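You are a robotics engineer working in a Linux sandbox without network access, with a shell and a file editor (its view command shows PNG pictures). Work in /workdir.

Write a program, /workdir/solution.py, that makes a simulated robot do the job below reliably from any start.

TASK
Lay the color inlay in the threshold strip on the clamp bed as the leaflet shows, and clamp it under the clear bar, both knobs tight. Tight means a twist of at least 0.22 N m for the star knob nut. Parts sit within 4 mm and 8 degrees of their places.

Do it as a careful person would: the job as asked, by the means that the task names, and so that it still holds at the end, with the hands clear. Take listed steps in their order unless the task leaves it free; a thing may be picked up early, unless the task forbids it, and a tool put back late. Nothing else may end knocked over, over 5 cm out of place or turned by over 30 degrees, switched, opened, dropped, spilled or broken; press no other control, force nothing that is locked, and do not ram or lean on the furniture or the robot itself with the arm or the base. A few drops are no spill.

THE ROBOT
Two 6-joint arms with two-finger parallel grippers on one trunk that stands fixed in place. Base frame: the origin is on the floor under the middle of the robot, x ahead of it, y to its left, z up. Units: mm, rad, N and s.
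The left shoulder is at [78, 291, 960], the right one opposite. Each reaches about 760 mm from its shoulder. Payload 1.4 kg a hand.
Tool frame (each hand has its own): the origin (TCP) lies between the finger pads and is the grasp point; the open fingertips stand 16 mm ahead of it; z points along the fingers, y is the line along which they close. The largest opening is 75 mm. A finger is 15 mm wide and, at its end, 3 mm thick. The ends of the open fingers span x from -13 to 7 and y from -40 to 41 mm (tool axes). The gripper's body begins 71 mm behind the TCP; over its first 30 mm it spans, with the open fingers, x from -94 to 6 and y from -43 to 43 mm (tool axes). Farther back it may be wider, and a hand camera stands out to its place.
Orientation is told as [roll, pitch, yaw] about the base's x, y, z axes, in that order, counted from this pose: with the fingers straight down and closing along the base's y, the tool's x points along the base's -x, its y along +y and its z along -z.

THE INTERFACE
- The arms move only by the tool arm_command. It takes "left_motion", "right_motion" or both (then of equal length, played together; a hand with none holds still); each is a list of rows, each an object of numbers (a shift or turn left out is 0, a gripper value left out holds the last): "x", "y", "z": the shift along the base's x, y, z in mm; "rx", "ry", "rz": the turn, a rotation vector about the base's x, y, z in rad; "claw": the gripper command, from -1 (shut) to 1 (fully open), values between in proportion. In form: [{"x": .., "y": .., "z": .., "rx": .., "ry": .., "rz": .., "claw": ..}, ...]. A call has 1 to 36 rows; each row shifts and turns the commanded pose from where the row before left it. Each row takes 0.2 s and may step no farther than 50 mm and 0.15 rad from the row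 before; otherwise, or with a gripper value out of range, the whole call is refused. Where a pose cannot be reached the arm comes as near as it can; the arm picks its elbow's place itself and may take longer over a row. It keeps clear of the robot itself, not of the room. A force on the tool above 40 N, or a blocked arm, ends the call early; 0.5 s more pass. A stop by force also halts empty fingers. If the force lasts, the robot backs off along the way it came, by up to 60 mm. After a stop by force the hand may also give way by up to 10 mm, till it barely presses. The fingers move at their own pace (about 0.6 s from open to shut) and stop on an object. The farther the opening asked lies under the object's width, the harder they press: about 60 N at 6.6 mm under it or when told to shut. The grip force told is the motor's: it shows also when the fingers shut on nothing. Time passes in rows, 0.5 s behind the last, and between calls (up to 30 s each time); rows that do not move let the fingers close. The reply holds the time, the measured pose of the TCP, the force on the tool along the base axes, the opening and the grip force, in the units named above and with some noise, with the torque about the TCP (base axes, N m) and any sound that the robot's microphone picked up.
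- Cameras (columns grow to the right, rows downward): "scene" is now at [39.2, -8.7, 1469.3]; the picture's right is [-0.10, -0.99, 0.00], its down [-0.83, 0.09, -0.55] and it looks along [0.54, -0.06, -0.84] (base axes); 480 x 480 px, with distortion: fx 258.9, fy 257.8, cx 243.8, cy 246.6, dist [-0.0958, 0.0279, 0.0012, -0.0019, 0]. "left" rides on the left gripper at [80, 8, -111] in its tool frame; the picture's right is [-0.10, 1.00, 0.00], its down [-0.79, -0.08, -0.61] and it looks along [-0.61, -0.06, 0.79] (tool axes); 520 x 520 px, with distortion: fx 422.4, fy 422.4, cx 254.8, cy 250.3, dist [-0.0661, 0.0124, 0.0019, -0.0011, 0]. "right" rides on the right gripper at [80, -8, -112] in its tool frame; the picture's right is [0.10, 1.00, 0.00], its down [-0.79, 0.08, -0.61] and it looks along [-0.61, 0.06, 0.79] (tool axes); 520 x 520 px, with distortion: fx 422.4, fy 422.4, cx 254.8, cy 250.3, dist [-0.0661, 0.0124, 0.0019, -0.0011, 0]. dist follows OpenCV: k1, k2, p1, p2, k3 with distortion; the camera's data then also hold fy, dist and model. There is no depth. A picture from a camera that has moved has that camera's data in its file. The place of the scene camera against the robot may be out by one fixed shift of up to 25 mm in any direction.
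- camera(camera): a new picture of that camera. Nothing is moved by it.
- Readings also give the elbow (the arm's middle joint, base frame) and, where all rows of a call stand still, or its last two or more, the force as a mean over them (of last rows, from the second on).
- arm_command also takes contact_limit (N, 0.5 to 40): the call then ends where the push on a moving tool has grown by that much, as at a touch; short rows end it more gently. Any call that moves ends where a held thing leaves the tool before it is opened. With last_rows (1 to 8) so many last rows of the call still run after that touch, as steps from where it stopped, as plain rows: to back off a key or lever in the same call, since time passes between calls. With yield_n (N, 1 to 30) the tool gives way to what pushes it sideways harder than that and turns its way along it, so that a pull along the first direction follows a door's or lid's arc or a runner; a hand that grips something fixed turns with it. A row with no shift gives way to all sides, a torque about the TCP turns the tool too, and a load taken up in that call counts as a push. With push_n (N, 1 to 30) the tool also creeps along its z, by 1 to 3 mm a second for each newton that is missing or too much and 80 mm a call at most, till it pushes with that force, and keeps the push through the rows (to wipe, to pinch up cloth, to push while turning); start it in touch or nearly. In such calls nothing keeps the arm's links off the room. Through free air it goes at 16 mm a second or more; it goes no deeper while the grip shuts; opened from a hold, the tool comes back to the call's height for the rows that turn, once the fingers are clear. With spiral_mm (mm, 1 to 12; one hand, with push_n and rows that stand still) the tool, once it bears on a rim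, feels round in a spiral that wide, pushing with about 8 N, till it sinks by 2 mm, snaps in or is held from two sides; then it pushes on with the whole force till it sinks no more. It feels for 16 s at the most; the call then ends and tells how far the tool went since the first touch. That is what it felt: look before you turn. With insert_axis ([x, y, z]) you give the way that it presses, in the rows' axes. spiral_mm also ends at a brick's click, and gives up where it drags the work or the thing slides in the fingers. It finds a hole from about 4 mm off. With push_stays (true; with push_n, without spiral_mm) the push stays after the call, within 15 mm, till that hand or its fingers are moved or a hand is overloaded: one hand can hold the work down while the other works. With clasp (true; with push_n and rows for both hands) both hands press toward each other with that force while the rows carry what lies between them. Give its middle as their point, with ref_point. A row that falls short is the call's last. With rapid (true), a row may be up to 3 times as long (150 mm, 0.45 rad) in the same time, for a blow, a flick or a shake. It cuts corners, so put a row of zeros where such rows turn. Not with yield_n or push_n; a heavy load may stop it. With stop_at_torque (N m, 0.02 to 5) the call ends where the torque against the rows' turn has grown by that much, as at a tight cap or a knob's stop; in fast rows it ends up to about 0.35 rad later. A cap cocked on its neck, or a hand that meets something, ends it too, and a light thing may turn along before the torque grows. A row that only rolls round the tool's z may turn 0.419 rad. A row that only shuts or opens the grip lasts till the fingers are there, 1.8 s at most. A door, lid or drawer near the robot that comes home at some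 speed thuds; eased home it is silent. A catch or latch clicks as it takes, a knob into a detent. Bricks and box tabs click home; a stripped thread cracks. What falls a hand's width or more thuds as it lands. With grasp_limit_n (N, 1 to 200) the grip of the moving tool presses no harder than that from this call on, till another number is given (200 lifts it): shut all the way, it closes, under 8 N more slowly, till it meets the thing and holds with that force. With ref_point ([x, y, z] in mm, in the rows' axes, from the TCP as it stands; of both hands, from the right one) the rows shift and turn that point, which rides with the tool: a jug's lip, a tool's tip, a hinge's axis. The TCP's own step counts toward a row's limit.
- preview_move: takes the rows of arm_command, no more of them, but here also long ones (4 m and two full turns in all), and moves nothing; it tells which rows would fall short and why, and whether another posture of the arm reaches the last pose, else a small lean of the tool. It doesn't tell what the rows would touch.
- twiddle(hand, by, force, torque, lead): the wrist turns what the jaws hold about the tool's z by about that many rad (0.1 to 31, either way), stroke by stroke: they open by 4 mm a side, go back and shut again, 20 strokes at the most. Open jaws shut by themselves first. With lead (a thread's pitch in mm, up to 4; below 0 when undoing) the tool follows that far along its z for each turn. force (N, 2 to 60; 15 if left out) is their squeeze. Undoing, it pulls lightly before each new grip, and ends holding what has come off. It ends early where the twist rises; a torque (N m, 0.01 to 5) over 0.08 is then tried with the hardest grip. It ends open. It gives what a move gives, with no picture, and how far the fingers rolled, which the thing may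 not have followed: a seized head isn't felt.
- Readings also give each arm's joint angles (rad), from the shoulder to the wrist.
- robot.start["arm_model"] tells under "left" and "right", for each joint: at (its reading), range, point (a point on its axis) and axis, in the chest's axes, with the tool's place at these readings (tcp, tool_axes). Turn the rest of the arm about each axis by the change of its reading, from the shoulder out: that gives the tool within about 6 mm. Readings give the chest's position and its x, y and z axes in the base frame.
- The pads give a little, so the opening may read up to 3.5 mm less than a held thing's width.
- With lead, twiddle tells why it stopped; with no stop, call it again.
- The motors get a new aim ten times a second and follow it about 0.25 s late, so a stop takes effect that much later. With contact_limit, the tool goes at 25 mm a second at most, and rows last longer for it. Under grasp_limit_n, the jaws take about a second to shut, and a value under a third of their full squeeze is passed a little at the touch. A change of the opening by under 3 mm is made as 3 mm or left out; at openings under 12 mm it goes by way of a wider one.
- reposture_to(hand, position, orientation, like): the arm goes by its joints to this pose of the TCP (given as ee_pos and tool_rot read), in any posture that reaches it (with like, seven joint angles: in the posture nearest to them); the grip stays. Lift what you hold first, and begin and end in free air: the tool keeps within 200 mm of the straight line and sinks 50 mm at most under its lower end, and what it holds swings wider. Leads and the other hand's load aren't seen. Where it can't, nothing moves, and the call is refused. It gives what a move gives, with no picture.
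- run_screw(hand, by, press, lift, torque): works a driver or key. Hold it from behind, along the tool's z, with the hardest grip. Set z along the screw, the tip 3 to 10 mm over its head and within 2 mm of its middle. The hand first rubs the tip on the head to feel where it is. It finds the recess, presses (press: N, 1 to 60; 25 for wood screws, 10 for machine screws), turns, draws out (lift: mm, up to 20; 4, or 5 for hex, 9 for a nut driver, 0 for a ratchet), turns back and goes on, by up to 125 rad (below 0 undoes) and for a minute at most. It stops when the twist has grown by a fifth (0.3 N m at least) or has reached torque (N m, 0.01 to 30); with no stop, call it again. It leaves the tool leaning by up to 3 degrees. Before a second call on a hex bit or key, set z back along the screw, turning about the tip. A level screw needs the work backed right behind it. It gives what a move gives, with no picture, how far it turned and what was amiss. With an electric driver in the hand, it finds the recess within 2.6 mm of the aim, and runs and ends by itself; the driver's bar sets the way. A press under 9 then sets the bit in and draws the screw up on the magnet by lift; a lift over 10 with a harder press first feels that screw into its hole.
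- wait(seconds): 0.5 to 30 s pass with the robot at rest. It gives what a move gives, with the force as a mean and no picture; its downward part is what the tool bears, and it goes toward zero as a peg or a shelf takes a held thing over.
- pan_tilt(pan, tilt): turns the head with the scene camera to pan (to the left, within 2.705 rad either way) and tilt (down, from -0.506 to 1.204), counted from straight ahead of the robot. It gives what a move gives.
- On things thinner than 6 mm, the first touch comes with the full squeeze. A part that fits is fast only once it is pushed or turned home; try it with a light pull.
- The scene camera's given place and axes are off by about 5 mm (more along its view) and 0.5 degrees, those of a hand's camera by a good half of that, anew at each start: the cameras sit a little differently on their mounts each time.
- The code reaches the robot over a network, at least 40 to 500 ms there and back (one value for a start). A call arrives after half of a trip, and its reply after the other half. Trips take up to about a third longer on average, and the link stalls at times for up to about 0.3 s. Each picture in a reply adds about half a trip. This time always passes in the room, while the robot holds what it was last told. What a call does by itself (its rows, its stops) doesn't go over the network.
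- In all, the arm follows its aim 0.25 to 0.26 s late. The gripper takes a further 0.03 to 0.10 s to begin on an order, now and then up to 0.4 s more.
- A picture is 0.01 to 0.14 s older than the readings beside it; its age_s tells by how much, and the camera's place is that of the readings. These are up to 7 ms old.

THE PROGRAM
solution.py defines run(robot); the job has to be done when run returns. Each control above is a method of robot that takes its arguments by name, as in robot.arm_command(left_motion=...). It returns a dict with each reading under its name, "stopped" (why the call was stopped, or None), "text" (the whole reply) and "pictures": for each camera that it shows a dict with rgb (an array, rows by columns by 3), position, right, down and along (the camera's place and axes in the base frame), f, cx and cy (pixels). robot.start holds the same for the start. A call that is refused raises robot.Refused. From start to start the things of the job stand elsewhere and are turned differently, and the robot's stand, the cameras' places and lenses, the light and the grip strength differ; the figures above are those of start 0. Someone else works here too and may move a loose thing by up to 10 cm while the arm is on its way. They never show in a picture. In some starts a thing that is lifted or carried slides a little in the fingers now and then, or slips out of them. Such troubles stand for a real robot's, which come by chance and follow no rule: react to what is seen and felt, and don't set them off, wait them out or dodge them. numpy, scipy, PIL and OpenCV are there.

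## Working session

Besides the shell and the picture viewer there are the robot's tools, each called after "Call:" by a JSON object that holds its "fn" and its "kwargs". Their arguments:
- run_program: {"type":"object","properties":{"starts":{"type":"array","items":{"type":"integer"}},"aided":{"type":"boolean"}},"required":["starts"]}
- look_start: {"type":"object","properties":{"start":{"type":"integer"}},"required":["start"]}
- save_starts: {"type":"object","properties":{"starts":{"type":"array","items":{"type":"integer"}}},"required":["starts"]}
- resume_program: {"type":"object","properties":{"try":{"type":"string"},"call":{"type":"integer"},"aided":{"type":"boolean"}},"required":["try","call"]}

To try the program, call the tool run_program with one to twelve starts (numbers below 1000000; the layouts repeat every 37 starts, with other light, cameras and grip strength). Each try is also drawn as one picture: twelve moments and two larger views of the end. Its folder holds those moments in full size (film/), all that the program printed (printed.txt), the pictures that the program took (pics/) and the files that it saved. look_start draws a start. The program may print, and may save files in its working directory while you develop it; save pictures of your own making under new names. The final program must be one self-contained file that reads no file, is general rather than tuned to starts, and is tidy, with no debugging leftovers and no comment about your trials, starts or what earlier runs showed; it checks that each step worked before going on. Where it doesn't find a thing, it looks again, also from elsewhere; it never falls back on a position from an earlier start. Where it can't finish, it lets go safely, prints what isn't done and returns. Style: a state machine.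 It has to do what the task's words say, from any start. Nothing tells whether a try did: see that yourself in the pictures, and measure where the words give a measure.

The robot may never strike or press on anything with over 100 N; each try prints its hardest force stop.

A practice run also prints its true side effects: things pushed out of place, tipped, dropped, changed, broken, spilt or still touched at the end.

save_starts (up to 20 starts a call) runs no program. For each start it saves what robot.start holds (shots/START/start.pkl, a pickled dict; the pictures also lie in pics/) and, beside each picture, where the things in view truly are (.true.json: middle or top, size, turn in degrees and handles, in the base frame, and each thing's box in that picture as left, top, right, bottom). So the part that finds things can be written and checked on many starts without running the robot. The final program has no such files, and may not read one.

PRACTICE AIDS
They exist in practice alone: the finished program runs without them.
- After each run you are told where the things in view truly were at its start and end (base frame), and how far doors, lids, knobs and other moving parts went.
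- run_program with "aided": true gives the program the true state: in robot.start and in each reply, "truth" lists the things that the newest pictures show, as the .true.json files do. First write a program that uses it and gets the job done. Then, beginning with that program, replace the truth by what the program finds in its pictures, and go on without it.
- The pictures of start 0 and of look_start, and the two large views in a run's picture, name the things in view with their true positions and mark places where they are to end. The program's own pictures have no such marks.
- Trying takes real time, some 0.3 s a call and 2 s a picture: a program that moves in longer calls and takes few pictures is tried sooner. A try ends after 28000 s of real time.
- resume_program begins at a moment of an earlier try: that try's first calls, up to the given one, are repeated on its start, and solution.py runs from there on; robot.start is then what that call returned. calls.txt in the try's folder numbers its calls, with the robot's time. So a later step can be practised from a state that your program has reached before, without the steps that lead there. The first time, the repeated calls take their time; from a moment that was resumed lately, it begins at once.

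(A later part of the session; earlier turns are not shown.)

```bash
cd /workdir && cat src/55_find.py
```

```text
# ----------------------------------------------------------------- finding loose parts

BOARD_LOW, BOARD_HIGH = np.array([-175.0, -400.0]), np.array([135.0, 400.0])
ROOM_LOW, ROOM_HIGH = np.array([-225.0, -540.0]), np.array([245.0, 540.0])
BARE_WOOD = np.array([(x, y, 0) for x in range(-170, 131, 10) for y in range(-395, 396, 10) if abs(x) > 65 or abs(y) > 190])
TURNS = degrees(0, 337.5, 22.5)
MAP_CELL = 3.0


def off_board(points):
    """How far points lie outside the board's outline, below zero inside."""
    return np.maximum(BOARD_LOW - points[..., :2], points[..., :2] - BOARD_HIGH).max(axis=-1)


def nearest_edge(point):
    """The way out over the edge of the board that is nearest to the point."""
    k = np.argmax(np.r_[BOARD_LOW - point[:2], point[:2] - BOARD_HIGH])
    return np.eye(3)[k % 2] * (1 if k > 1 else -1)


def unrest(kind, T):
    """By how many mm a pose fails to be one of rest on the board, on the table or leaning from one to the other."""
    cloud = apply(T, kind.rim)
    outside, z = off_board(cloud), cloud[..., 2]
    to_board = np.where(z < 0, np.maximum(outside, z), np.hypot(np.maximum(outside, 0), z)).min(axis=-1)
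    to_table = z.min(axis=-1) - TABLE
    level = (T[..., None, 2, :3] * kind.rests[:, 2]).sum(-1).max(axis=-1) > 0.9995
    overhang = np.maximum(off_board(T[..., :3, 3] + T[..., :3, :3] @ kind.middle), 0)
    lying = np.minimum(np.hypot(to_board, overhang), np.hypot(to_table, np.minimum(to_board, 0)))
    return np.where(level, lying, np.hypot(to_board, to_table))


def lyings(kind, point, rests, yaws, tips):
    """Poses in which the kind might rest with its middle over the point."""
    outside = off_board(point)
    near = kind.radius + 12
    ways = [(0, 0.0)] * int(outside < near) + [(0, TABLE)] * int(outside > -near)
    ways += [(tip, TABLE) for tip in tips if abs(outside) < near]
    rest, yaw, way = grid(rests, yaws, range(len(ways)))
    tip, level = np.array(ways)[way].T
    R = rot_exp(np.outer(tip, np.cross(UP, nearest_edge(point)))) @ rot_z(yaw) @ kind.rests[rest]
    p = point - R @ kind.middle
    p[:, 2] = level - (R[:, 2] @ kind.corners.T).min(axis=1)
    return pose(p, R), rest


class Patch:
    """Part of a picture at about a pixel a mm, with a map of the edges that face each way."""

    HALF = 50

    def __init__(self, view, kind, pixel):
        self.view, self.kind, self.pixel = view, kind, pixel
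        self.ray = unit(view.T[:3, :3] @ view.rays([pixel])[0])
        self.scale = view.focal[0] / np.linalg.norm(view.on_level([pixel], 6)[0] - view.T[:3, 3])
        steps = np.arange(-self.HALF, self.HALF + 1.0)
        at = pixel + self.scale * np.stack(np.meshgrid(steps, steps), axis=-1)
        colours = view.sample(at, cv2.GaussianBlur(view.image, (0, 0), 0.6 * self.scale))
        self.free = view.is_free(at)
        self.like = kind.likeness(colours, view.wood).astype(np.float32)
        down, right = np.gradient(hues(colours) * (2, 2, 1), axis=(0, 1))
        self.maps = []
        for c, s in zip(np.cos(TURNS), np.sin(TURNS)):
            across, along = (np.linalg.norm(a * right + b * down, axis=-1) for a, b in ((c, s), (-s, c)))
            inside = np.roll(self.like, (round(2.6 * s), round(2.6 * c)), axis=(0, 1))
            edge = across - 0.7 * along
            edge = np.clip(1.35 * edge / np.maximum(cv2.dilate(edge, np.ones((3, 3))), 0.13), 0, 1)
            self.maps.append(np.where(self.free, edge * inside, 0.45))
        self.maps = np.array(self.maps, np.float32)

    def aimed(self, T, rest, shifts):
        """The poses slid level so that their crowns show at the shifts from the patch's centre."""
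        crown = apply(T, self.kind.crowns[rest][:, None])[:, 0]
        return shifted(T, self.view.on_level(self.pixel + self.scale * shifts, crown[:, 2]) - crown)

    def scores(self, T, shifts):
        """For each pose and shift: the worth of the outline that is found, and its share of the whole."""
        points, tangents, a, b, lengths = (np.vstack([getattr(solid, name) for solid in self.kind.edged])
                                           for name in ("points", "tangents", "face_a", "face_b", "lengths"))
        sight, up = -self.ray @ T[:, :3, :3], T[:, 2, :3]
        seen_a, seen_b = sight @ a.T > 0.1, sight @ b.T > 0.1
        at, ahead, out = ((self.view.project(apply(T, p)) - self.pixel) / self.scale
                          for p in (points, points + tangents, points + a + b))
        along = ahead - at
        weight = (seen_a | seen_b) * np.linalg.norm(along, axis=-1) * lengths[:, 0] / 4
        weight *= np.where(np.minimum(up @ a.T, up @ b.T) < -0.7, 0.4, 1)
        weight *= np.where(seen_a & seen_b, np.clip(abs(up @ (a - b).T), 0.3, 1) ** 2, 1)
        if self.kind is KNOB:
            hub_end = (self.view.project(T[:, None, :3, 3]) - self.pixel) / self.scale
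            weight *= (np.linalg.norm(at - hub_end, axis=-1) > HUB_RADIUS + 5) | (sight[:, 2:] > 0)
        across = along[..., ::-1] * (1, -1)
        across *= np.sign((across * (out - at)).sum(-1, keepdims=True))
        turn = np.rint(np.arctan2(across[..., 1], across[..., 0]) / TURNS[1]).astype(int) % len(TURNS)
        size, room = 2 * self.HALF + 1, self.HALF - abs(shifts).max()
        u, v = np.moveaxis(np.clip(np.rint(at), -room, room).astype(int) + self.HALF, -1, 0)
        cells = ((turn * size + v) * size + u)[..., None] + shifts @ (1, size)
        found = (weight[:, None].astype(np.float32) @ self.maps.ravel()[cells])[:, 0]
        whole = weight.sum(axis=1, keepdims=True)
        return found - 0.45 * whole, found / (whole + 1e-6)


def thing_outline(kind, T=None, covers=()):
    """The outline for fit_edges of a loose part, less what the covers hide of it near pose T."""

    def outline(view, eye, reach):
        def alike(inside, outside):
            return kind.likeness(inside, view.wood)

        def tinted(inside, outside):
            return logistic(60 * (view.tint(inside) - view.tint(outside) - 0.03))

        for solid in kind.edged:
            points, tangents, out, _ = edge_points(solid, eye, creases=kind not in (BAR, KNOB) and reach < 5)
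            keep = unhidden(points, eye, [(s, np.eye(4)) for s in kind.solids if s is not solid], 0.0, 1.0)
            keep &= unhidden(points, eye, [(s, inverse(T) @ place) for s, place in covers], 1.5, 3.5)
            yield points[keep], tangents[keep], out[keep], alike if kind.colour else tinted

    return outline


def best_fit(views, kind, starts, doubt, covers, reach):
    """Fits a thing from each of the starting poses, and keeps the fit that finds most of its outline."""
    fits = [fit_edges(views, T, thing_outline(kind, T, covers), doubt, narrowing(reach)) for T in starts]
    return max(fits, key=lambda fit: fit.count * fit.share)


def unhidden(points, eye, covers, margin, lift):
    """Which points eye can see past the covers, once they are lifted a little toward it."""
    keep = np.ones(len(points), bool)
    lifted = points + lift * unit(eye - points)
    for solid, T in covers:
        back = inverse(T)
        keep &= ~solid.hides(apply(back, eye), apply(back, lifted), margin)
    return keep


def resting_doubt(kind, T, reach=3.0):
    """How far off a resting pose may be: little in height and tilt unless it leans."""
    tips = np.full(2, 0.003)
    if (kind.rests[:, 2] @ T[2, :3]).max() < 0.9995:
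        tips = 0.5 / kind.radius + 0.025 * abs(np.cross(UP, nearest_edge(T[:3, 3]))[:2])
    return spread(reach, reach, 0.3 + 10 * tips.max(), *tips, reach / kind.radius)


def match(view, kind, pixel):
    """The best resting pose of a small part near a pixel: its worth, the share of its outline found, the pose."""
    patch, point = Patch(view, kind, pixel), view.on_level([pixel], 6)[0]
    shifts = np.stack(grid(*[np.arange(-14, 15)] * 2), axis=1)
    shifts = shifts[(shifts.sum(axis=1) % 2 == 0) & (np.linalg.norm(shifts, axis=1) < 14.5)]
    best = (-math.inf, 0.0, None)
    for rests, yaws in (([0], np.arange(0, kind.period, 0.1)), (range(1, len(kind.rests)), degrees(0, 352.5, 7.5))):
        T, rest = lyings(kind, point, rests, yaws, degrees(14, 46, 4))
        T = patch.aimed(T, rest, np.zeros((len(T), 2)))
        misses = unrest(kind, T)
        likely = misses < max(4.5, misses.min() + 1)
        T, rest = T[likely], rest[likely]
        worth = patch.scores(T, shifts)[0]
        T = patch.aimed(T, rest, shifts[worth.argmax(axis=1)])
        worth = worth.max(axis=1) - np.maximum(unrest(kind, T) - 0.5, 0)
        for _ in range(4):
            k = worth.argmax()
            worth[(T[:, :3, :3] * T[k, :3, :3]).sum(axis=(1, 2)) > 2.9] -= 1.0
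            worth[k] = -math.inf
            fitted = fit_edges([view], T[k], thing_outline(kind), resting_doubt(kind, T[k]), (3, 2, 2)).T
            value, share = (float(a[0, 0]) for a in patch.scores(fitted[None], np.zeros((1, 2), int)))
            value -= max(unrest(kind, fitted) - 0.5, 0) + 1.5 * (rest[k] > 0)
            if kind is KNOB and abs(fitted[2, 2]) > 0.7:
                end = view.project(apply(fitted, lathe([(6, KNOB_HEIGHT * (fitted[2, 2] > 0))])))
                value -= 6 * abs(kind.likeness(view.sample(end[None]), view.wood).mean() - (fitted[2, 2] > 0))
            best = max(best, (value, share, fitted), key=lambda found: found[0])
        if best[1] > 0.8 and off_board(point) < -10:
            break
    return best


def seeds(view):
    """Even patches of the parts' colours, of about a part's size: pairs of colour and middle pixel."""
    smooth = hues(cv2.GaussianBlur(view.image, (0, 0), 1.0)) - view.wood
    names = list(HUES)
    label = np.argmin([(((smooth - HUES[name]) * HUE_WEIGHTS) ** 2).sum(-1) for name in names], axis=0)
    even = np.linalg.norm(np.gradient(smooth[..., 2]), axis=0) < 0.06
    masks = [(piece.colour, (label == names.index(piece.colour)) & even) for piece in PIECES]
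    dark = (label == names.index("black")).astype(np.uint8) & view.free
    hollows = np.zeros_like(dark)
    for contour in cv2.findContours(cv2.morphologyEx(dark, cv2.MORPH_OPEN, np.ones((2, 2), np.uint8)),
                                    cv2.RETR_EXTERNAL, cv2.CHAIN_APPROX_SIMPLE)[0]:
        if len(contour) > 8 and np.ptp(contour, axis=0).max() < 150:
            cv2.fillConvexPoly(hollows, cv2.convexHull(contour), 1)
    found = []
    for colour, mask in masks + [("black", hollows > dark)]:
        mask = cv2.morphologyEx(mask.astype(np.uint8) & view.free, cv2.MORPH_OPEN, np.ones((4, 4), np.uint8))
        _, _, stats, middles = cv2.connectedComponentsWithStats(mask, connectivity=4)
        for (_, _, width, height, area), pixel in zip(stats[1:], middles[1:]):
            point = view.on_level([pixel], 6)[0]
            size = np.linalg.norm(point - view.T[:3, 3]) / view.focal[0]
            inside = np.all(point[:2] > ROOM_LOW) and np.all(point[:2] < ROOM_HIGH)
            if inside and size < 1.25 and area * size ** 2 > 70 and max(width, height) * size < 70:
                found.append((-area, colour, pixel))
    return [(colour, pixel) for _, colour, pixel in sorted(found, key=lambda seed: seed[0])]


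def slab_map(views, kind):
    """A map of the bench from above: above zero where the long part's colour shows, below where it does not."""
    xs, ys = (np.arange(low, high, MAP_CELL) for low, high in zip(ROOM_LOW, ROOM_HIGH))
    cells = np.stack(np.meshgrid(xs, ys, 6.0, indexing="ij"), axis=-1)[:, :, 0]
    votes, weights = 0, 1e-3
    for view in views:
        pixels = view.project(cells)
        colours = view.sample(pixels, cv2.blur(view.image, (3, 3)))
        if kind is BAR:
            shows = abs(view.tint(colours) - 0.135) < 0.09
        else:
            hue = hues(colours) - view.wood
            shows = (np.linalg.norm((hue - HUES["white"])[..., :2], axis=-1) < 0.15) & (hue[..., 2] > 0.06)
            shows &= cells[..., 0] < BOARD_HIGH[0] + 60
        weight = view.is_free(pixels) * (400 / np.linalg.norm(cells - view.T[:3, 3], axis=-1)) ** 4
        votes, weights = votes + weight * (2.0 * shows - 1), weights + weight
    return (votes / weights).astype(np.float32)


def match_slab(views, kind, covers):
    """The resting pose of a long part that shows whole in the pictures taken together, or None."""
    chart, best = slab_map(views, kind), (0.0, None, None)
    sizes = [np.rint(np.add(kind.size[1::-1], rim) / MAP_CELL / 2).astype(int) * 2 + 1 for rim in (-8, 2, 20)]
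    for yaw in degrees(0, 177.5, 2.5):
        kernels = [np.zeros((129, 129), np.float32) for _ in sizes]
        for kernel, size in zip(kernels, sizes):
            corners = cv2.boxPoints(((64, 64), tuple(map(float, size - 1)), -math.degrees(yaw)))
            cv2.fillConvexPoly(kernel, np.int32(16 * corners), 1.0, shift=4)
        ring = kernels[2] - kernels[1]
        score = cv2.filter2D(chart, -1, kernels[0] / kernels[0].sum() - ring / ring.sum(), borderType=cv2.BORDER_CONSTANT)
        if score.max() > best[0]:
            best = (score.max(), yaw, ROOM_LOW + MAP_CELL * np.array(np.unravel_index(score.argmax(), score.shape)))
    log("slab", kind.name, best[0], best[1], best[2])  #dbg
    if best[0] < 0.9:
        return None
    return refit_slab(views, kind, pose([*best[2], 0], rot_z(best[1])), covers, 12, 0.4)


def refit_slab(views, kind, T, covers, reach, least_share):
    """Fits a long part near T in each way that it may rest there; None if it does not show there."""
    best = (least_share, None)
    for way in range(3):
        fitted = T
        for reaches in (narrowing(reach), (3, 2, 2)):
            poses = lyings(kind, apply(fitted, kind.middle), [0], [heading(fitted)], degrees(3, 45, 0.5))[0]
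            poses = poses[np.where(poses[:, 2, 2] < 0.9995, 2, poses[:, 2, 3] < -1) == way]
            if len(poses) == 0 or unrest(kind, poses).min() > 7:
                break
            fitted = poses[unrest(kind, poses).argmin()]
            fit = fit_edges(views, fitted, thing_outline(kind, fitted, covers), resting_doubt(kind, fitted, 6), reaches)
            fitted = fit.T
        else:
            log("  way", way, fit.share, fit.count, float(unrest(kind, fitted)), fitted[:3, 3], np.degrees(tilt(fitted)))  #dbg
            if fit.count > 30:
                best = max(best, (fit.share - 0.03 * unrest(kind, fitted), fitted), key=lambda found: found[0])
    return best[1]
```

```bash
cd /workdir && cat src/60_bench.py
```

```text
# ----------------------------------------------------------------- the bench

PARKED = np.array([-0.85, 0.08, 1.65, 1.35, math.pi / 2, -0.5])
FIRST_LOOKS = [((0, -20, 10), 430, 0, 0.3), ((0, -100, 10), 260, -1.2, 0.2), ((0, -100, 10), 250, 1.6, 0.5),
               ((-130, -40, 0), 380, 0, 0), ((130, -70, 0), 380, 0, 0.3), ((-110, -330, 0), 380, 0, 0),
               ((60, -330, 0), 380, 0, 0.1)]
SIGHT_LINE = unit([0.0, -0.28, 1.0])
TABLE_TOP = Solid(box(3000, 3000, -100, TABLE), 1e3)
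LEAFLET = Solid([(x, y, z) for x, z in ((229, -60), (290, 280), (500, 280), (500, -60)) for y in (-330, 330)], 1e3)
TUB = Solid(np.add(box(240, 200, TABLE, 70), (175, 558, 0)), 1e3)
BED_SIDES = Solid(box(96, 344, -50, 50), 1e3)
STUD_ROOM = [Solid(np.add(box(12, 12, 0, STUD_TOP), (0, y, 0)), 1e3) for y in (STUD_PLACE, -STUD_PLACE)]
FIXED = [(solid, np.eye(4)) for solid in (TABLE_TOP, LEAFLET, TUB, BOARD, BED, *STUD_ROOM)]


def finger_points(opening):
    points = []
    for z in (FINGER_LENGTH, 12, 6, 0, -7, -15, -25, -36, -54):
        far = np.interp(z, (-54, -36, 12.4, FINGER_LENGTH), (-68, -51, -7.5, -6.5))
        thick = np.interp(z, (-54, -12, 13, FINGER_LENGTH), (25, 7.6, 3.3, 2.6))
        points += [(x, y, z) for x in np.linspace(far, 6, int((6 - far) / 9) + 2) for y in (0, thick)]
    return np.vstack(both_fingers(points, opening))


def hand_points(arm, opening):
    """Points on the hand's surface, in the tool frame."""
    body = np.stack(grid(np.linspace(-94, 6, 10), np.linspace(-43, 43, 9), [-71]), axis=1)
    wrist = np.stack(grid([-96, -44, 8], [-48, 0, 48], [-101, -150, -200]), axis=1)
    camera = apply(arm.mount, np.stack(grid([-22, 0, 22], [-22, 0, 22], [4, -40]), axis=1))
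    return np.vstack([finger_points(opening), body, wrist, camera])


def clearance(poses, points, obstacles):
    """For each pose of a cloud of points, its least distance from the obstacles."""
    cloud = apply(poses.reshape(-1, 4, 4), points)
    low, high = cloud.min(axis=(0, 1)) - 60, cloud.max(axis=(0, 1)) + 60
    least = np.full(len(cloud), 60.0)
    for solid, T in obstacles:
        corners = apply(T, solid.corners)
        if np.all(corners.max(axis=0) > low) and np.all(corners.min(axis=0) < high):
            planes = solid.planes @ inverse(T)
            gaps = (cloud @ planes[:, :3].T + planes[:, 3]).max(axis=2) - solid.fillet
            least = np.minimum(least, gaps.min(axis=1))
    return least.reshape(poses.shape[:-2])


def redness(colour):
    return np.log((colour[..., 0] + 4) / (colour[..., 1] + 4))


def warmth(colour):
    return np.log((colour[..., 0] + 4) / (colour[..., 2] + 4))


class Bench:
    """The board with its bed and loose things, as far as they are known, and the arms over it."""

    def __init__(self, robot):
        self.robot = robot
        self.arms = [Arm(robot, "left"), Arm(robot, "right")]
        self.things = [Thing(kind) for kind in (STRIP, *PIECES, *PIECES, BAR, KNOB, KNOB)]
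        self.bed_redness, self.light = {}, {}

    def all_of(self, kind):
        return [thing for thing in self.things if thing.kind is kind]

    def bodies(self, without=()):
        return [(solid, thing.T) for thing in self.things for solid in thing.kind.solids
                if thing.T is not None and thing not in without]

    def obstacles(self, without=()):
        return FIXED + self.bodies(without)

    def fixture_outline(self, camera):
        least_red = self.bed_redness[camera]

        def bed(inside, outside):
            red = redness(inside)
            return logistic(15 * (red - least_red)) * logistic(20 * (red - redness(outside) - 0.12))

        def board(inside, outside):
            return logistic(25 * (warmth(inside) - warmth(outside) - 0.12)) * logistic(15 * (least_red - redness(inside)))

        def outline(view, eye, reach):
            parts = [(BED, bed, 1.5), (BOARD, board, 3.0)]
            if reach < 5 and np.linalg.norm(eye) < 450:
                parts += [(solid, None, 1.5) for solid in PINS + STUDS]
            covers = self.covers()
            for solid, likeness, margin in parts:
                points, tangents, out, _ = edge_points(solid, eye)
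                keep = view.is_free(view.project(points))
                others = [cover for cover in covers if cover[0] is not solid and (likeness or cover[0] is not BED)]
                keep[keep] = unhidden(points[keep], eye, others, margin, margin + 2)
                yield points[keep], tangents[keep], out[keep], likeness

        return outline

    def search_bed(self, view, camera, T, doubt):
        """Finds the bed from afar as the red patch of the right shape."""
        red = redness(cv2.blur(view.image, (3, 3))) * (view.image[..., 0] > 60)
        found = []
        for least_red in (0.22, 0.28, 0.34, 0.40, 0.46, 0.52):
            for blob in blobs(view, red > least_red, 600)[:3]:
                start = T
                if camera == "scene":
                    start = pose(view.on_level([blob.middle], BOARD_HEIGHT)[0], T[:3, :3])
                rough, cost = blob.fit(BED.corners * 1.01, start, doubt)
                if cost < 60:
                    self.bed_redness[camera] = float(np.median(red[blob.mask > 0])) - 0.13
                    fit = fit_edges([view], rough, self.fixture_outline(camera), doubt, (6, 4, 2, 2), start)
                    found.append((fit.count, self.bed_redness[camera], fit))
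        if not found or max(f[0] for f in found) < 80:
            return None
        _, self.bed_redness[camera], fit = max(found, key=lambda f: f[0])
        return fit

    def find_bed(self):
        """Places the robot against the bench with the head's camera."""
        for head in (None, (0.0, 0.95), (0.35, 0.9), (-0.35, 0.9), (0.0, 0.7)):
            if head:
                self.robot.pan_tilt(pan=head[0], tilt=head[1])
            view = View(self.robot.camera(camera="scene")["pictures"]["scene"])
            record(view, "scene")  #dbg
            fit = self.search_bed(view, "scene", np.eye(4), spread(40, 40, 15, 0.012, 0.012, 0.15))
            if fit and fit.share > 0.65:
                log("bed", fit.T[:3, 3], np.degrees(heading(fit.T)), fit.share, fit.count, self.bed_redness)  #dbg
                place = pose([*fit.T[:2, 3], (fit.T[2, 3] + BOARD_HEIGHT) / 2], rot_z(heading(fit.T)))
                for arm in self.arms:
                    arm.model = Calibration(arm.side, inverse(place))
                return
        raise Setback("the clamp bed is not in sight")

    def survey(self):
        """Teaches each arm where it truly is, and finds the loose things."""
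        for arm in self.arms:
            mount, share = find_mount(arm, self.robot.start["pictures"][arm.name])
            if share > 0.4:
                arm.mount = mount
            start = arm.q
            arm.sweep(lambda shares: between(start, PARKED, shares))
        self.find_bed()
        views = []
        for arm in self.arms:
            for (x, y, z), away, yaw, slant in FIRST_LOOKS:
                view = self.look_at(arm, (x, y * arm.side, z), away, yaw * arm.side, slant)
                if view is not None:
                    self.notice(view)
                    views.append(view)
        for kind in (STRIP, BAR):
            self.all_of(kind)[0].T = match_slab([view for view in views if view.wood is not None], kind, self.covers())
        self.search(self.things, None, views, rounds=1)

    def look(self, arm):
        """A picture from the hand, its place pinned down by the bed and board where they show."""
        view = View(self.robot.camera(camera=arm.name)["pictures"][arm.name])
        arm.model.last_miss = np.eye(4)
        hide_fingers(view, arm)
        view.T = arm.tool @ arm.mount
        self.carry(arm)
        to_origin = np.eye(6)
        to_origin[:3, 3:] = np.cross(np.eye(3), arm.tool[:3, 3])
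        doubt = 2 * to_origin @ arm.model.doubt(arm.q) @ to_origin.T
        if arm.name in self.bed_redness:
            fit = self.follow_bed(view, arm.name, doubt)
        else:
            fit = self.search_bed(view, arm.name, np.eye(4), doubt)
        view.pinned = fit is not None and fit.count >= 25 and fit.share > 0.55
        before = arm.tool  #dbg
        if view.pinned:
            view.T = inverse(fit.T) @ view.T
            arm.model.learn(arm.q, view.T @ inverse(arm.mount), to_origin.T @ fit.information @ to_origin)
            self.carry(arm)
        self.weigh_light(view, arm.name)
        log("look", len(VIEWS), arm.name, fit and (round(fit.share, 2), fit.count), "at", arm.tool[:3, 3], "moved", show(offset(arm.tool, before)))  #dbg
        record(view, arm.name, arm)  #dbg
        return view

    def covers(self, without=()):
        return [(solid, np.eye(4)) for solid in (BED, *STUDS)] + self.bodies(without)

    def in_sight(self, view, points, without=()):
        seen = view.is_free(view.project(points))
        seen[seen] = unhidden(points[seen], view.T[:3, 3], self.covers(without), 2.0, 0.0)
        return seen

    def weigh_light(self, view, camera):
        """Takes the board's wood as the picture's measure of colour, or else that of the last picture."""
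        pixels = view.project(BARE_WOOD[self.in_sight(view, BARE_WOOD)])
        if len(pixels) > 25:
            wood = view.sample(pixels[None])[0]
            self.light[camera] = (np.median(hues(wood), axis=0), np.percentile(hues(wood) @ TINT, 30),
                                  0.94 * np.percentile(wood[:, 0], 95))
        view.wood, view.untinted, view.glare = self.light.get(camera, (None, 0.0, 255.0))

    def follow_bed(self, view, camera, doubt):
        """Finds the bed and the board near where the arm's model puts them."""
        point = view.on_level([(view.size[0] / 2, 150)], 0)[0]
        J = np.c_[np.eye(3), -np.cross(np.eye(3), point)]
        pixels = math.sqrt(np.trace(J @ doubt @ J.T)) * view.focal[0] / np.linalg.norm(point - view.T[:3, 3])
        fits = []
        for widen in (1, 2.5):
            reaches = narrowing(min(50, widen * max(10, 2 * pixels)))
            fits.append(fit_edges([view], np.eye(4), self.fixture_outline(camera), doubt * widen ** 2, reaches))
            if fits[0].share > 0.85:
                break
        return fits[-1] if fits[-1].share > fits[0].share + 0.04 else fits[0]

    @staticmethod
    def carry(arm):
        if arm.held:
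            arm.held.T = arm.tool @ arm.in_hand

    def moving_points(self, arm, opening=None):
        points = hand_points(arm, arm.opening if opening is None else opening)
        if arm.held:
            points = np.vstack([points, apply(arm.in_hand, arm.held.kind.surface)])
        return points

    @staticmethod
    def hull(arm, margin):
        """An obstacle round the arm, from its hand to its shoulder."""
        points = [*apply(arm.tool, hand_points(arm, arm.opening)), apply(arm.model.base, shoulder(arm.side))]
        return Solid(points, 1e3, fillet=margin), np.eye(4)

    def travel(self, arm, T, opening=None, step=42.0):
        """Goes to T through free air, by the joints, lifting the shoulder as far as things require."""
        start, end = arm.aim, arm.joints(T)
        points, obstacles = self.moving_points(arm), self.obstacles([arm.held]) + [self.hull(self.other(arm), 10)]

        def joints(shares, lift):
            q = between(start, end + arm.lag.sag * bool(arm.held), logistic(9 * (shares - 0.5)) * 1.0225 - 0.01125 if lift else shares)
            q[:, 1] -= lift * np.sin(math.pi * shares) ** 0.7
            return q

        shares, ways = np.linspace(0, 1, 25), []
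        for lift in (0, 0.06, 0.12, 0.2, 0.3, 0.45):
            room = clearance(arm.model.tool(joints(shares, lift)), points, obstacles)
            wanted = np.minimum(22, np.minimum(room[0] + 90 * shares, room[-1] + 90 * (1 - shares)) - 4)
            ways.append((min(0, (room - wanted).min()), -lift))
            if ways[-1][0] == 0:
                break
        lift = -max(ways)[1]
        arm.sweep(lambda shares: joints(np.clip(shares, 0, 1), lift), step, opening)
        self.carry(arm)

    def park(self, arm):
        if abs(arm.q - PARKED).max() > 0.1:
            self.travel(arm, arm.model.tool(PARKED))

    def use(self, arm):
        """Clears the bench of the other arm."""
        self.park(self.other(arm))

    def other(self, arm):
        return self.arms[arm is self.arms[0]]

    def vantage(self, arm, point, away, yaw=None, slant=0.0, busy=None):
        """A pose from which the hand's camera has the point in sight, clear of a busy hand; or None."""
        yaws, leans, ranges = grid(degrees(-180, 170, 10), degrees(-45, 30, 7.5), away * np.array([1, 1.2, 1.45]))
        R = attitude(yaws, leans)
        sight = R @ arm.mount[:3, :3] @ SIGHT_LINE
        eyes = point - ranges[:, None] * sight
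        poses = pose(eyes - R @ arm.mount[:3, 3], R)
        q, usable = arm.model.joints(poses)
        cost = 2 * abs(np.arccos(-sight[:, 2]) - slant) + 3 * (ranges / away - 1)
        cost += 0.25 * np.linalg.norm(q - arm.q, axis=1) if yaw is None else abs(wrap(yaws - yaw))
        points, obstacles = self.moving_points(arm), self.obstacles([arm.held])
        if busy:
            hand = apply(busy.tool, hand_points(busy, busy.opening)[len(finger_points(0)):])
            usable &= ~Solid(hand, 1e3).hides(point, eyes, 15)
            cost += 1.5 * abs(sight @ np.cross(UP, busy.tool[:3, 1]))
            obstacles.append(self.hull(busy, 45))
        for some in np.array_split(np.argsort(cost + 1e3 * ~usable)[:usable.sum()], 1 + usable.sum() // 40):
            if len(some) and len(clear := some[clearance(poses[some], points, obstacles) > 25]):
                return poses[clear[0]]
        return None

    def look_at(self, arm, point, away, yaw=None, slant=0.0):
        T = self.vantage(arm, np.array(point, float), away, yaw, slant)
        if T is None:
            return None
        self.use(arm)
        self.travel(arm, T)
        return self.look(arm)

    def notice(self, view, wanted=None):
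        """Brings the small loose parts up to date with a picture; the wanted one is measured anew."""
        if view.wood is None:
            return
        spots = [(colour, pixel, view.on_level([pixel], 6)[0]) for colour, pixel in seeds(view)]
        loose = [thing for thing in self.things if not thing.kind.long and not thing.laid and not thing.perched
                 and thing not in (arm.held for arm in self.arms)]
        for thing in loose:
            if thing.T is None:
                continue
            colour, sight = thing.kind.colour, view.T[:3, 3] - thing.middle
            seeded = any(np.linalg.norm(point - thing.middle) < 30 for other, _, point in spots if other == colour)
            plain = sight[2] > 0.6 * np.linalg.norm(sight) and self.shows_whole(view, thing.kind, thing.T, [thing])
            if thing is wanted or plain and not seeded:
                spots.append((colour, view.project(thing.middle + 5 * UP), thing.middle))
                thing.forget()
        for colour, pixel, point in spots:
            missing = [thing for thing in loose if thing.T is None and thing.kind.colour == colour]
            if not missing or not self.in_sight(view, point[None])[0]:
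                continue
            kinds = [kind for kind in (KNOB, *PIECES) if kind.colour == colour]
            worth, share, T, kind = max(((*match(view, kind, pixel), kind) for kind in kinds), key=lambda m: m[0])
            missing = [thing for thing in missing if thing.kind is kind]
            if missing and worth > 5 and share > 0.62 and self.shows_whole(view, kind, T):
                thing = min(missing, key=lambda t: 150 if t.last_place is None else np.linalg.norm(t.last_place - point))
                thing.T = T
                log("  found", kind.name, worth, share, thing.middle, np.degrees(heading(T)), np.degrees(tilt(T)))  #dbg

    def shows_whole(self, view, kind, T, without=()):
        near = np.linalg.norm(T[:3, 3] - view.T[:3, 3]) < 500
        return near and self.in_sight(view, apply(T, kind.surface), without).mean() > 0.9

    def search(self, things, near=None, views=(), rounds=3):
        """Looks over the bench, outward from near and from ever other sides, till the things are found."""
        views = list(views)
        xs, ys = grid(np.arange(-200, 221, 30), np.arange(-480, 481, 30))
        cells = np.c_[xs, ys, 0 * xs + 3.0]
        cells = cells[clearance(pose(cells), np.zeros((1, 3)), [(BED, np.eye(4)), (TUB, np.eye(4))]) > 12]
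        surround = np.array([(0, 0, 0), (22, 0, 0), (-22, 0, 0), (0, 22, 0), (0, -22, 0)])
        order = np.hypot(*((cells - (near if near is not None else (-20, 0, 0)))[:, :2] * (1, 0.6)).T)
        for away, slant, turn in ((400, 0.15, 0.0), (300, 0.45, 0.9), (260, 0.2, -0.9))[:rounds]:
            unseen, counted = np.ones(len(cells), bool), len(views) if turn else 0
            while True:
                for view in views[counted:]:
                    free = view.is_free(view.project(cells[:, None] + surround)).all(axis=1)
                    unseen &= ~(free & (np.linalg.norm(cells - view.T[:3, 3], axis=1) < 1.2 * away))
                if len(views) > counted:
                    for thing in things:
                        if thing.T is None and thing.kind.long:
                            thing.T = match_slab([v for v in views[-8:] if v.wood is not None], thing.kind, self.covers())
                counted = len(views)
                if all(thing.T is not None for thing in things):
                    return
                if not unseen.any():
                    break
                first = np.argmin(order + 1e4 * ~unseen)
                group = unseen & (np.linalg.norm(cells - cells[first], axis=1) < 0.3 * away)
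                unseen[first] = False
                point = cells[group].mean(axis=0)
                arm = self.nearest_arm(point)
                view = self.look_at(arm, point, away, turn * arm.side, slant)
                if view is not None:
                    self.notice(view)
                    views.append(view)

    def nearest_arm(self, point):
        return min(self.arms, key=lambda arm: np.linalg.norm(apply(arm.model.base, shoulder(arm.side)) - point))
```

```bash
cd /workdir && cat src/70_plan.py src/82_clasp.py
```

```text
# ----------------------------------------------------------------- planning grips

LEANS = degrees(-54, 48, 6)
FINGER_PROFILE = np.array([(x, 0, z) for z in np.arange(FINGER_LENGTH, -20, -1.0)
                           for x in np.arange(6, np.interp(z, (-36, 12.4, 17), (-51, -7.5, -6.5)) - 0.1, -0.5)])
STROKE, HOVER = math.radians(120), 20.0
STAGE = [np.array((x, y, 0.0)) for x in (-122, -145, -98) for y in range(-180, 181, 45)]

Grips = collections.namedtuple("Grips", "T opening cost fit_to_lay swung")
Plan = collections.namedtuple("Plan", "cost arm T opening swung")


def raised(T, height):
    """A hand's pose backed off square to its closing axis."""
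    return shifted(T, height * unit(UP - T[..., :3, 1] * T[..., 2:3, 1]))


def finger_end(lean):
    """The middle of what a leaning finger covers with its last 7 mm, at the height of its lowest point."""
    points = FINGER_PROFILE @ attitude(0, lean).T
    lowest = points[:, 2].min()
    covered = points[points[:, 2] < lowest + 7, 0]
    return (covered.min() + covered.max()) / 2, 0, lowest


FINGER_ENDS = np.array([finger_end(lean) for lean in LEANS])


def posture_cost(arm, poses):
    """Least for postures with the elbow bent, the wrist off its stops and a good view; infinite out of reach."""
    q, reachable = arm.model.joints(poses)
    near_stop = np.maximum(0.25 - np.minimum(q - JOINT_LOW, JOINT_HIGH - q), 0).sum(axis=-1)
    cost = 3 * np.maximum(1.05 - q[..., 2], 0) + 15 * np.maximum(0.85 - q[..., 2], 0) + 2 * np.maximum(q[..., 2] - 2.4, 0) + 3 * near_stop
    grazing = np.maximum(0.7 + poses[..., 2, :3] @ unit(15 * UP - arm.mount[:3, 3]), 0)
    return np.where(reachable, cost + 4 * grazing + 2 * (1 + poses[..., 2, 2]), np.inf)


def grips(thing):
    """Hand poses that close on the thing where it lies, flush with its sides or askew, so that it swings flush."""
    kind, found = thing.kind, []
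    cloud = apply(thing.T, kind.rim)
    for jaw in kind.jaws:
        x, y, z = thing.T[:3, :3] @ jaw.axis
        flip, lean, skew, slant, shift, depth = grid((1, -1), range(len(LEANS)), np.radians(jaw.skews),
                                                     np.radians((0, 10, -10, 20, -20)), jaw.shifts, (-1.5, 0.2, 3))
        roll = flip * np.arcsin(np.clip(z, -1, 1)) + slant
        bite = jaw.half_height + depth - 17 * abs(np.sin(slant))
        keep = (abs(roll) < 0.85) & (bite > 3) & ((skew == 0) & (slant == 0) | (shift == 0) | kind.long)
        flip, lean, skew, slant, shift, depth, roll, bite = (a[keep] for a in (flip, lean, skew, slant, shift, depth, roll, bite))
        level = pose(apply(thing.T, jaw.centre + np.outer(shift, (1, 0, 0))), rot_z(np.arctan2(-flip * x, flip * y) + skew) @ rot_x(roll))
        T = level @ pose(-FINGER_ENDS[lean] - np.outer(depth, UP), attitude(0, LEANS[lean]))
        local = apply(inverse(level), cloud[::2])
        width = 2 * np.where(abs(local[..., 0]) < 18, abs(local[..., 1]), 0).max(axis=1)
        cost = 3 * abs(skew) + 4 * abs(slant) + 0.3 * abs(np.minimum(bite, 9.5) - 6.25) + (not jaw.fit_to_lay)
        cost += abs(shift) / 50 + (shift / 70) ** 4
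        fit_to_lay = abs(slant) < 0.2 if kind.long else (skew == 0) & (slant == 0) & jaw.fit_to_lay
        swung = pose(level[:, :3, 3], rot_z(skew)) @ pose(-level[:, :3, 3]) @ thing.T
        found.append((T, np.minimum(width + 12, FULL_OPENING), cost, fit_to_lay, swung))
    return Grips(*(np.concatenate(column) for column in zip(*found)))


def hand_room(arm, poses, openings, obstacles):
    """The least distance of the hand from the obstacles, for each pose and its opening."""
    room, openings = np.zeros(len(poses)), np.broadcast_to(np.ceil(np.divide(openings, 3)) * 3, len(poses))
    for opening in np.unique(openings):
        room[openings == opening] = clearance(poses[openings == opening], hand_points(arm, opening), obstacles)
    return room


def room_cost(room, least=0.8):
    return np.where(room > least, 0.5 * np.maximum(2.5 - room, 0), np.inf)


def worst_within(cost, steps):
    """For costs round a circle, along the first axis: the greatest on the way clockwise from each."""
    return np.max([np.roll(cost, k, axis=0) for k in range(steps + 1)], axis=0)


def cheapest(cost, count):
    order = np.argsort(cost)[:count]
    return order[np.isfinite(cost[order])]


class Planner:
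    """Chooses hands and grips that bring a thing to its goal, by way of the board's front if need be."""

    def __init__(self, bench, thing, goal):
        self.bench, self.thing, self.kind, self.goal = bench, thing, thing.kind, goal
        self.goals = goal @ pose(R=rot_z(np.arange(0, math.tau - 0.1, math.radians(15) if self.kind is KNOB else self.kind.period)))
        self.failed, self.onward = [], None

    def laying(self, arm, in_hand):
        """For each pose of the thing in the hand: the cost of laying it down at the goal, and which goal that is."""
        poses = self.goals[:, None] @ inverse(in_hand)
        cost = posture_cost(arm, poses)
        if self.kind is KNOB:
            cost = worst_within(cost, round(STROKE / math.radians(15)))
        cost[~arm.model.joints(shifted(poses, 45 * UP), 0.06)[1] | (abs(inverse(in_hand)[:, 0, 3]) > 92)] = np.inf
        width = 2 * abs(apply(in_hand[0], self.kind.rim)[:, 1]).max() if self.kind is KNOB else 2 * self.kind.corners[:, 1].max()
        neighbours = [thing for thing in self.bench.things if thing.laid and thing.kind in PIECES and self.kind in PIECES]
        can = np.isfinite(cost)
        if can.any():
            obstacles = self.bench.obstacles([self.thing, *neighbours])
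            cost[can] += room_cost(hand_room(arm, poses[can], min(width, 40 if self.kind is KNOB else 99) + 6, obstacles), -0.3)
        if neighbours and can.any():
            bodies = [(thing.kind.solids[0], thing.T) for thing in neighbours]
            cost[can] += 0.8 * np.clip(0.5 - clearance(poses[can], finger_points(PIECE_WIDTH - 4), bodies), 0, 2.5)
            cost[can] += room_cost(hand_room(arm, poses[can], PIECE_WIDTH + 6, bodies))
        return cost.min(axis=0), self.goals[cost.argmin(axis=0)]

    def stage_places(self):
        """Free places at the board's front, and the cost of going on from each at each heading."""
        yaws = degrees(0, 345, 15)
        poses = pose(np.array(STAGE)[:, None], rot_z(yaws))
        room = clearance(poses, self.kind.surface + 2 * UP, self.bench.bodies([self.thing]) + [(BED, np.eye(4))])
        cost = np.where(room > 14, np.maximum(45 - room, 0) / 15, np.inf)
        cost[off_board(apply(poses, self.kind.corners)).max(axis=-1) > -3] = np.inf
        if self.onward is None:
            upright = Thing(self.kind)
            upright.T = np.eye(4)
            options, self.onward = grips(upright), np.full(cost.shape, 8.0)
            use = options.fit_to_lay & (options.T[:, 2, 2] < -0.8) & (options.cost < 1.2)
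            for arm in self.bench.arms:
                laying = self.laying(arm, inverse(options.T[use]) @ options.swung[use])[0] + options.cost[use]
                for k in cheapest(laying, 24):
                    self.onward = np.minimum(self.onward, laying[k] + posture_cost(arm, poses @ options.T[use][k]))
        return cost + self.onward

    def staging(self, arm, in_hand):
        """For each pose of the thing in the hand: the cost of putting it down at the front, and the hand's pose for that."""
        places = self.stage_places()
        attitudes = attitude(*grid(degrees(-180, 165, 15), degrees(-42, 42, 14), degrees(-45, 45, 15)))
        best_cost, best_pose = np.full(len(in_hand), np.inf), np.zeros_like(in_hand)
        R = attitudes[:, None] @ in_hand[:, :3, :3]
        tip = np.arccos(np.clip(R[..., 2, 2], -1, 1))
        righting = rot_exp(unit(np.cross(R[..., 2], UP)) * np.where(tip < 0.2, tip, 0)[..., None])
        R, hand = righting @ R, righting @ attitudes[:, None]
        tip = np.where(tip < 0.2, 0, tip)
        turn = np.rint(np.degrees(np.arctan2(R[..., 1, 0] - R[..., 0, 1], R[..., 0, 0] + R[..., 1, 1])) / 15).astype(int) % 24
        under = (R[..., 2, :] @ self.kind.corners.T).min(axis=-1)
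        grip = (R @ (inverse(in_hand)[:, :3, 3:] - self.kind.middle[:, None] * (1, ))) [..., 0]
        fall = np.maximum(1.5 - (grip[..., 2] + R[..., 2, :] @ self.kind.middle - under + (hand[..., 2, :] @ finger_points(40).T).min(axis=-1)), 0)
        grip[..., 2] += R[..., 2, :] @ self.kind.middle - under + fall
        own = 4 * tip + 6 * logistic(10 * (tip - 0.85)) + 0.3 * fall
        for place in cheapest(places.min(axis=1), 6):
            reach = posture_cost(arm, pose(STAGE[place] + 15 * UP, attitudes))
            cost = own + reach[:, None] + places[place][turn]
            for _ in range(3):
                k, n = cost.argmin(axis=0), np.arange(len(in_hand))
                poses = pose(STAGE[place] + grip[k, n], hand[k, n])
                total = cost[k, n] - np.where(np.isfinite(cost[k, n]), reach[k], 0) + posture_cost(arm, poses)
                total += room_cost(hand_room(arm, poses, 45, self.bench.obstacles([self.thing])), 0.2)
                better = total < best_cost
                best_cost[better], best_pose[better] = total[better], poses[better]
                cost[k, n] = np.inf
        return best_cost, best_pose

    def swing_cost(self, swung):
        """A long thing that swings in the grip may brush the bed's side or the leaflet's foot, but nothing loose."""
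        cost = np.where(clearance(swung, self.kind.surface, self.bench.bodies([self.thing])) > 3, 0, np.inf)
        for solid, most in ((BED_SIDES, 8), (LEAFLET, 30)):
            depth = np.maximum(-clearance(swung, self.kind.rim, [(solid, np.eye(4))]), 0)
            cost += np.where(depth < most, depth / 5, np.inf)
        return np.where(abs(swung - self.thing.T).max(axis=(1, 2)) < 0.01, 0, cost)

    def pick(self, hovering=None):
        """The best grip on the thing where it lies, or None; a hand that hovers over it is preferred."""
        options, plans, candidates = grips(self.thing), [], []
        obstacles, in_hand = self.bench.obstacles([self.thing]), inverse(options.T) @ options.swung
        for arm in self.bench.arms:
            cost = options.cost + posture_cost(arm, options.T)
            cost[~arm.model.joints(raised(options.T, 45), 0.04)[1]] = np.inf
            if hovering:
                cost += np.minimum(np.linalg.norm(offset(options.T, arm.tool)[:, 3:], axis=1), 1) if arm is hovering else 1
            for failed in self.failed:
                cost += 2.0 * (np.linalg.norm(offset(options.T, failed) * (0.03, 0.03, 0.03, 1, 1, 1), axis=1) < 0.4)
            some = cheapest(cost, 700)
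            if len(some):
                cost[some] += room_cost(hand_room(arm, options.T[some], options.opening[some], obstacles))
                if self.kind.long:
                    cost[some] += self.swing_cost(options.swung[some])
                some = some[cheapest(cost[some], 700)]
                candidates.append((arm, some, cost))
                direct = some[options.fit_to_lay[some]][:250]
                if len(direct):
                    total = cost[direct] + self.laying(arm, in_hand[direct])[0]
                    plans.append((total.min(), arm, direct[total.argmin()]))
        if min([plan[0] for plan in plans], default=np.inf) > 4:
            for arm, some, cost in candidates:
                some = some[:: 1 + len(some) // 90]
                if len(some):
                    total = 2.5 + cost[some] + self.staging(arm, in_hand[some])[0]
                    plans.append((total.min(), arm, some[total.argmin()]))
        cost, arm, k = min(plans, key=lambda plan: plan[0], default=(np.inf, None, None))
        return Plan(cost, arm, options.T[k], options.opening[k], options.swung[k]) if np.isfinite(cost) else None


class Clasp:
    """Brings the bar to the board's front, pressed end to end between the shut fingers of both hands.

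    It serves where the bar lies too far off for one hand to close across it. The hands lean far out
    to get there and come more upright on the way back, so the bar may land on an edge and settle.
    """

    FORCE, GAP, HIGH = 7.0, 9.0, STUD_TOP + 24

    def __init__(self, bench, planner):
        self.bench, self.bar = bench, planner.thing
        self.cost, options = np.inf, [self.holds_at_rest(arm) for arm in bench.arms]
        places = planner.stage_places()[:, 6] + abs(np.array(STAGE)[:, 1] - self.bar.middle[1] / 2) / 90
        for place, roll in itertools.product(cheapest(places, 7), degrees(0, 48, 12)):
            landing = pose(STAGE[place] + (6 + 15 * math.sin(roll)) * UP, rot_y(roll) @ rot_z(math.pi / 2)) @ pose(-BAR.middle)
            costs = [cost + self.cost_along(arm, self.way(landing)[3:], holds, -1) for arm, (holds, cost) in zip(bench.arms, options)]
            cost = max(cost.min() for cost in costs) + 2 * roll + places[place] - places.min()
            if cost < self.cost:
                self.cost, self.landing = cost, landing
                self.holds = [holds[cost.argmin()] for (holds, _), cost in zip(options, costs)]
        log("clasp", self.cost, *([self.landing[:3, 3], np.degrees(tilt(self.landing)), [describe(h) for h in self.holds]] if np.isfinite(self.cost) else []))  #dbg

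    def way(self, landing):
        """The bar's poses, with its x to the left: at rest, just lifted, high up, over the bed, high in front, landed."""
        start = self.bar.T if self.bar.T[1, 0] > 0 else self.bar.T @ HALF_TURN
        high, front = (shifted(T, (self.HIGH - T[2, 3]) * UP) for T in (pose(start[:3, 3], rot_z(heading(start))), landing))
        return np.array([start, shifted(start, 18 * UP), high, nudged(high, offset(front, high) / 2), front, landing])

    def cost_along(self, arm, way, holds, low):
        """For each hold: the worst posture on the way, and how cramped it is at the way's low pose."""
        poses = way[:, None] @ holds
        cost = posture_cost(arm, poses).max(axis=0)
        if (can := np.isfinite(cost)).any():
            for gap in (0, self.GAP):
                cost[can] += room_cost(hand_room(arm, poses[low, can] @ pose((-gap, 0, 0)), 0, self.bench.obstacles([self.bar]))) / 4
        return cost

    def holds_at_rest(self, arm):
        """The best poses, in the bar's frame, for a hand to lay its fingers' edges against its end; and their costs."""
        yaw, lean, roll, low = grid(np.radians((0, 8, -8)), np.radians((0, 6, 12)), degrees(-65, 65, 2.5), (2.0, 4.5))
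        R = attitude(yaw, lean, roll)
        tips = apply(pose(R=R), finger_points(0.0))
        lowest = tips[..., 2].min(axis=1)
        touch = tips[..., 2] < (lowest + BAR_SIZE[2] - low)[:, None]
        at = [BAR_SIZE[0] / 2 - np.where(touch, tips[..., 0], 99).min(axis=1),
              -(tips[..., 1] * touch).sum(axis=1) / touch.sum(axis=1), low - lowest]
        holds = pose(R=rot_z(math.pi * (arm.side > 0))) @ pose(np.stack(at, axis=1), R)
        cost = self.cost_along(arm, self.way(np.eye(4))[:3], holds, 0) + 12 * (abs(yaw) + lean) + 0.3 * low
        best = np.argsort(cost)[:60]
        return holds[best], cost[best]

    def beside(self, T, hold, height):
        return raised(T @ hold @ pose((-self.GAP, 0, 0)), height)

    def lead(self, start, end, forces=(FORCE, FORCE), gaps=(0, 0)):
        """Leads both hands with the bar from one pose to another, while their force and their gap to its ends change.

        Returns the bar's middle, and whether the hands are as far apart as the bar is long.
        """
        shares = np.r_[0, eased(max(10, int(distance(end, start)[0] / 9)))]
        poses = nudged(start, np.outer(shares, offset(end, start)))
        force, gap = between(*np.transpose([forces, gaps]), shares).T
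        parts = {}
        for arm, hold in zip(self.bench.arms, self.holds):
            inward = arm.side * poses[:, :3, 0]
            parts[arm] = arm.way_along(shifted(poses @ hold, -gap[:, None] * inward), force[:, None] * inward)
        play(parts, 2)
        left, right = (apply(arm.tool @ inverse(hold), BAR.middle) for arm, hold in zip(self.bench.arms, self.holds))
        log("  clasp", *[show(offset(arm.tool, end @ hold)) for arm, hold in zip(self.bench.arms, self.holds)])  #dbg
        return (left + right) / 2, (left - right) @ end[:3, 0] > -15

    def fetch(self):
        bench, bar = self.bench, self.bar
        for arm, hold in zip(bench.arms, self.holds):
            bench.travel(arm, self.beside(self.way(self.landing)[0], hold, 60), FULL_OPENING)
        T = refit_slab([bench.look(arm) for arm in bench.arms], BAR, bar.T, bench.covers([bar]), 14, 0.45)
        if T is None:
            bar.forget()
            raise Setback("the bar is not where it was")
        bar.T = T
        way = self.way(self.landing)
        for arm, hold in zip(bench.arms, self.holds):
            arm.set_opening(0, 30)
            arm.settle(self.beside(way[0], hold, 22), 2.0)
            arm.press(self.beside(way[0], hold, 0))
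        bar.forget()
        self.lead(way[0], way[0], (0, self.FORCE), (self.GAP, 0))
        for start, end in zip(way, way[1:]):
            bar.last_place, held = self.lead(start, end)
            [peek(bench, arm) for arm in bench.arms]  #dbg
            if not held:
                break
        self.lead(end, end, (self.FORCE, 0), (0, self.GAP))
        for arm, hold in zip(bench.arms, self.holds):
            arm.move(self.beside(end, hold, 50), 8, FULL_OPENING)
        if not held:
            raise Setback("the bar slipped from between the hands")
```

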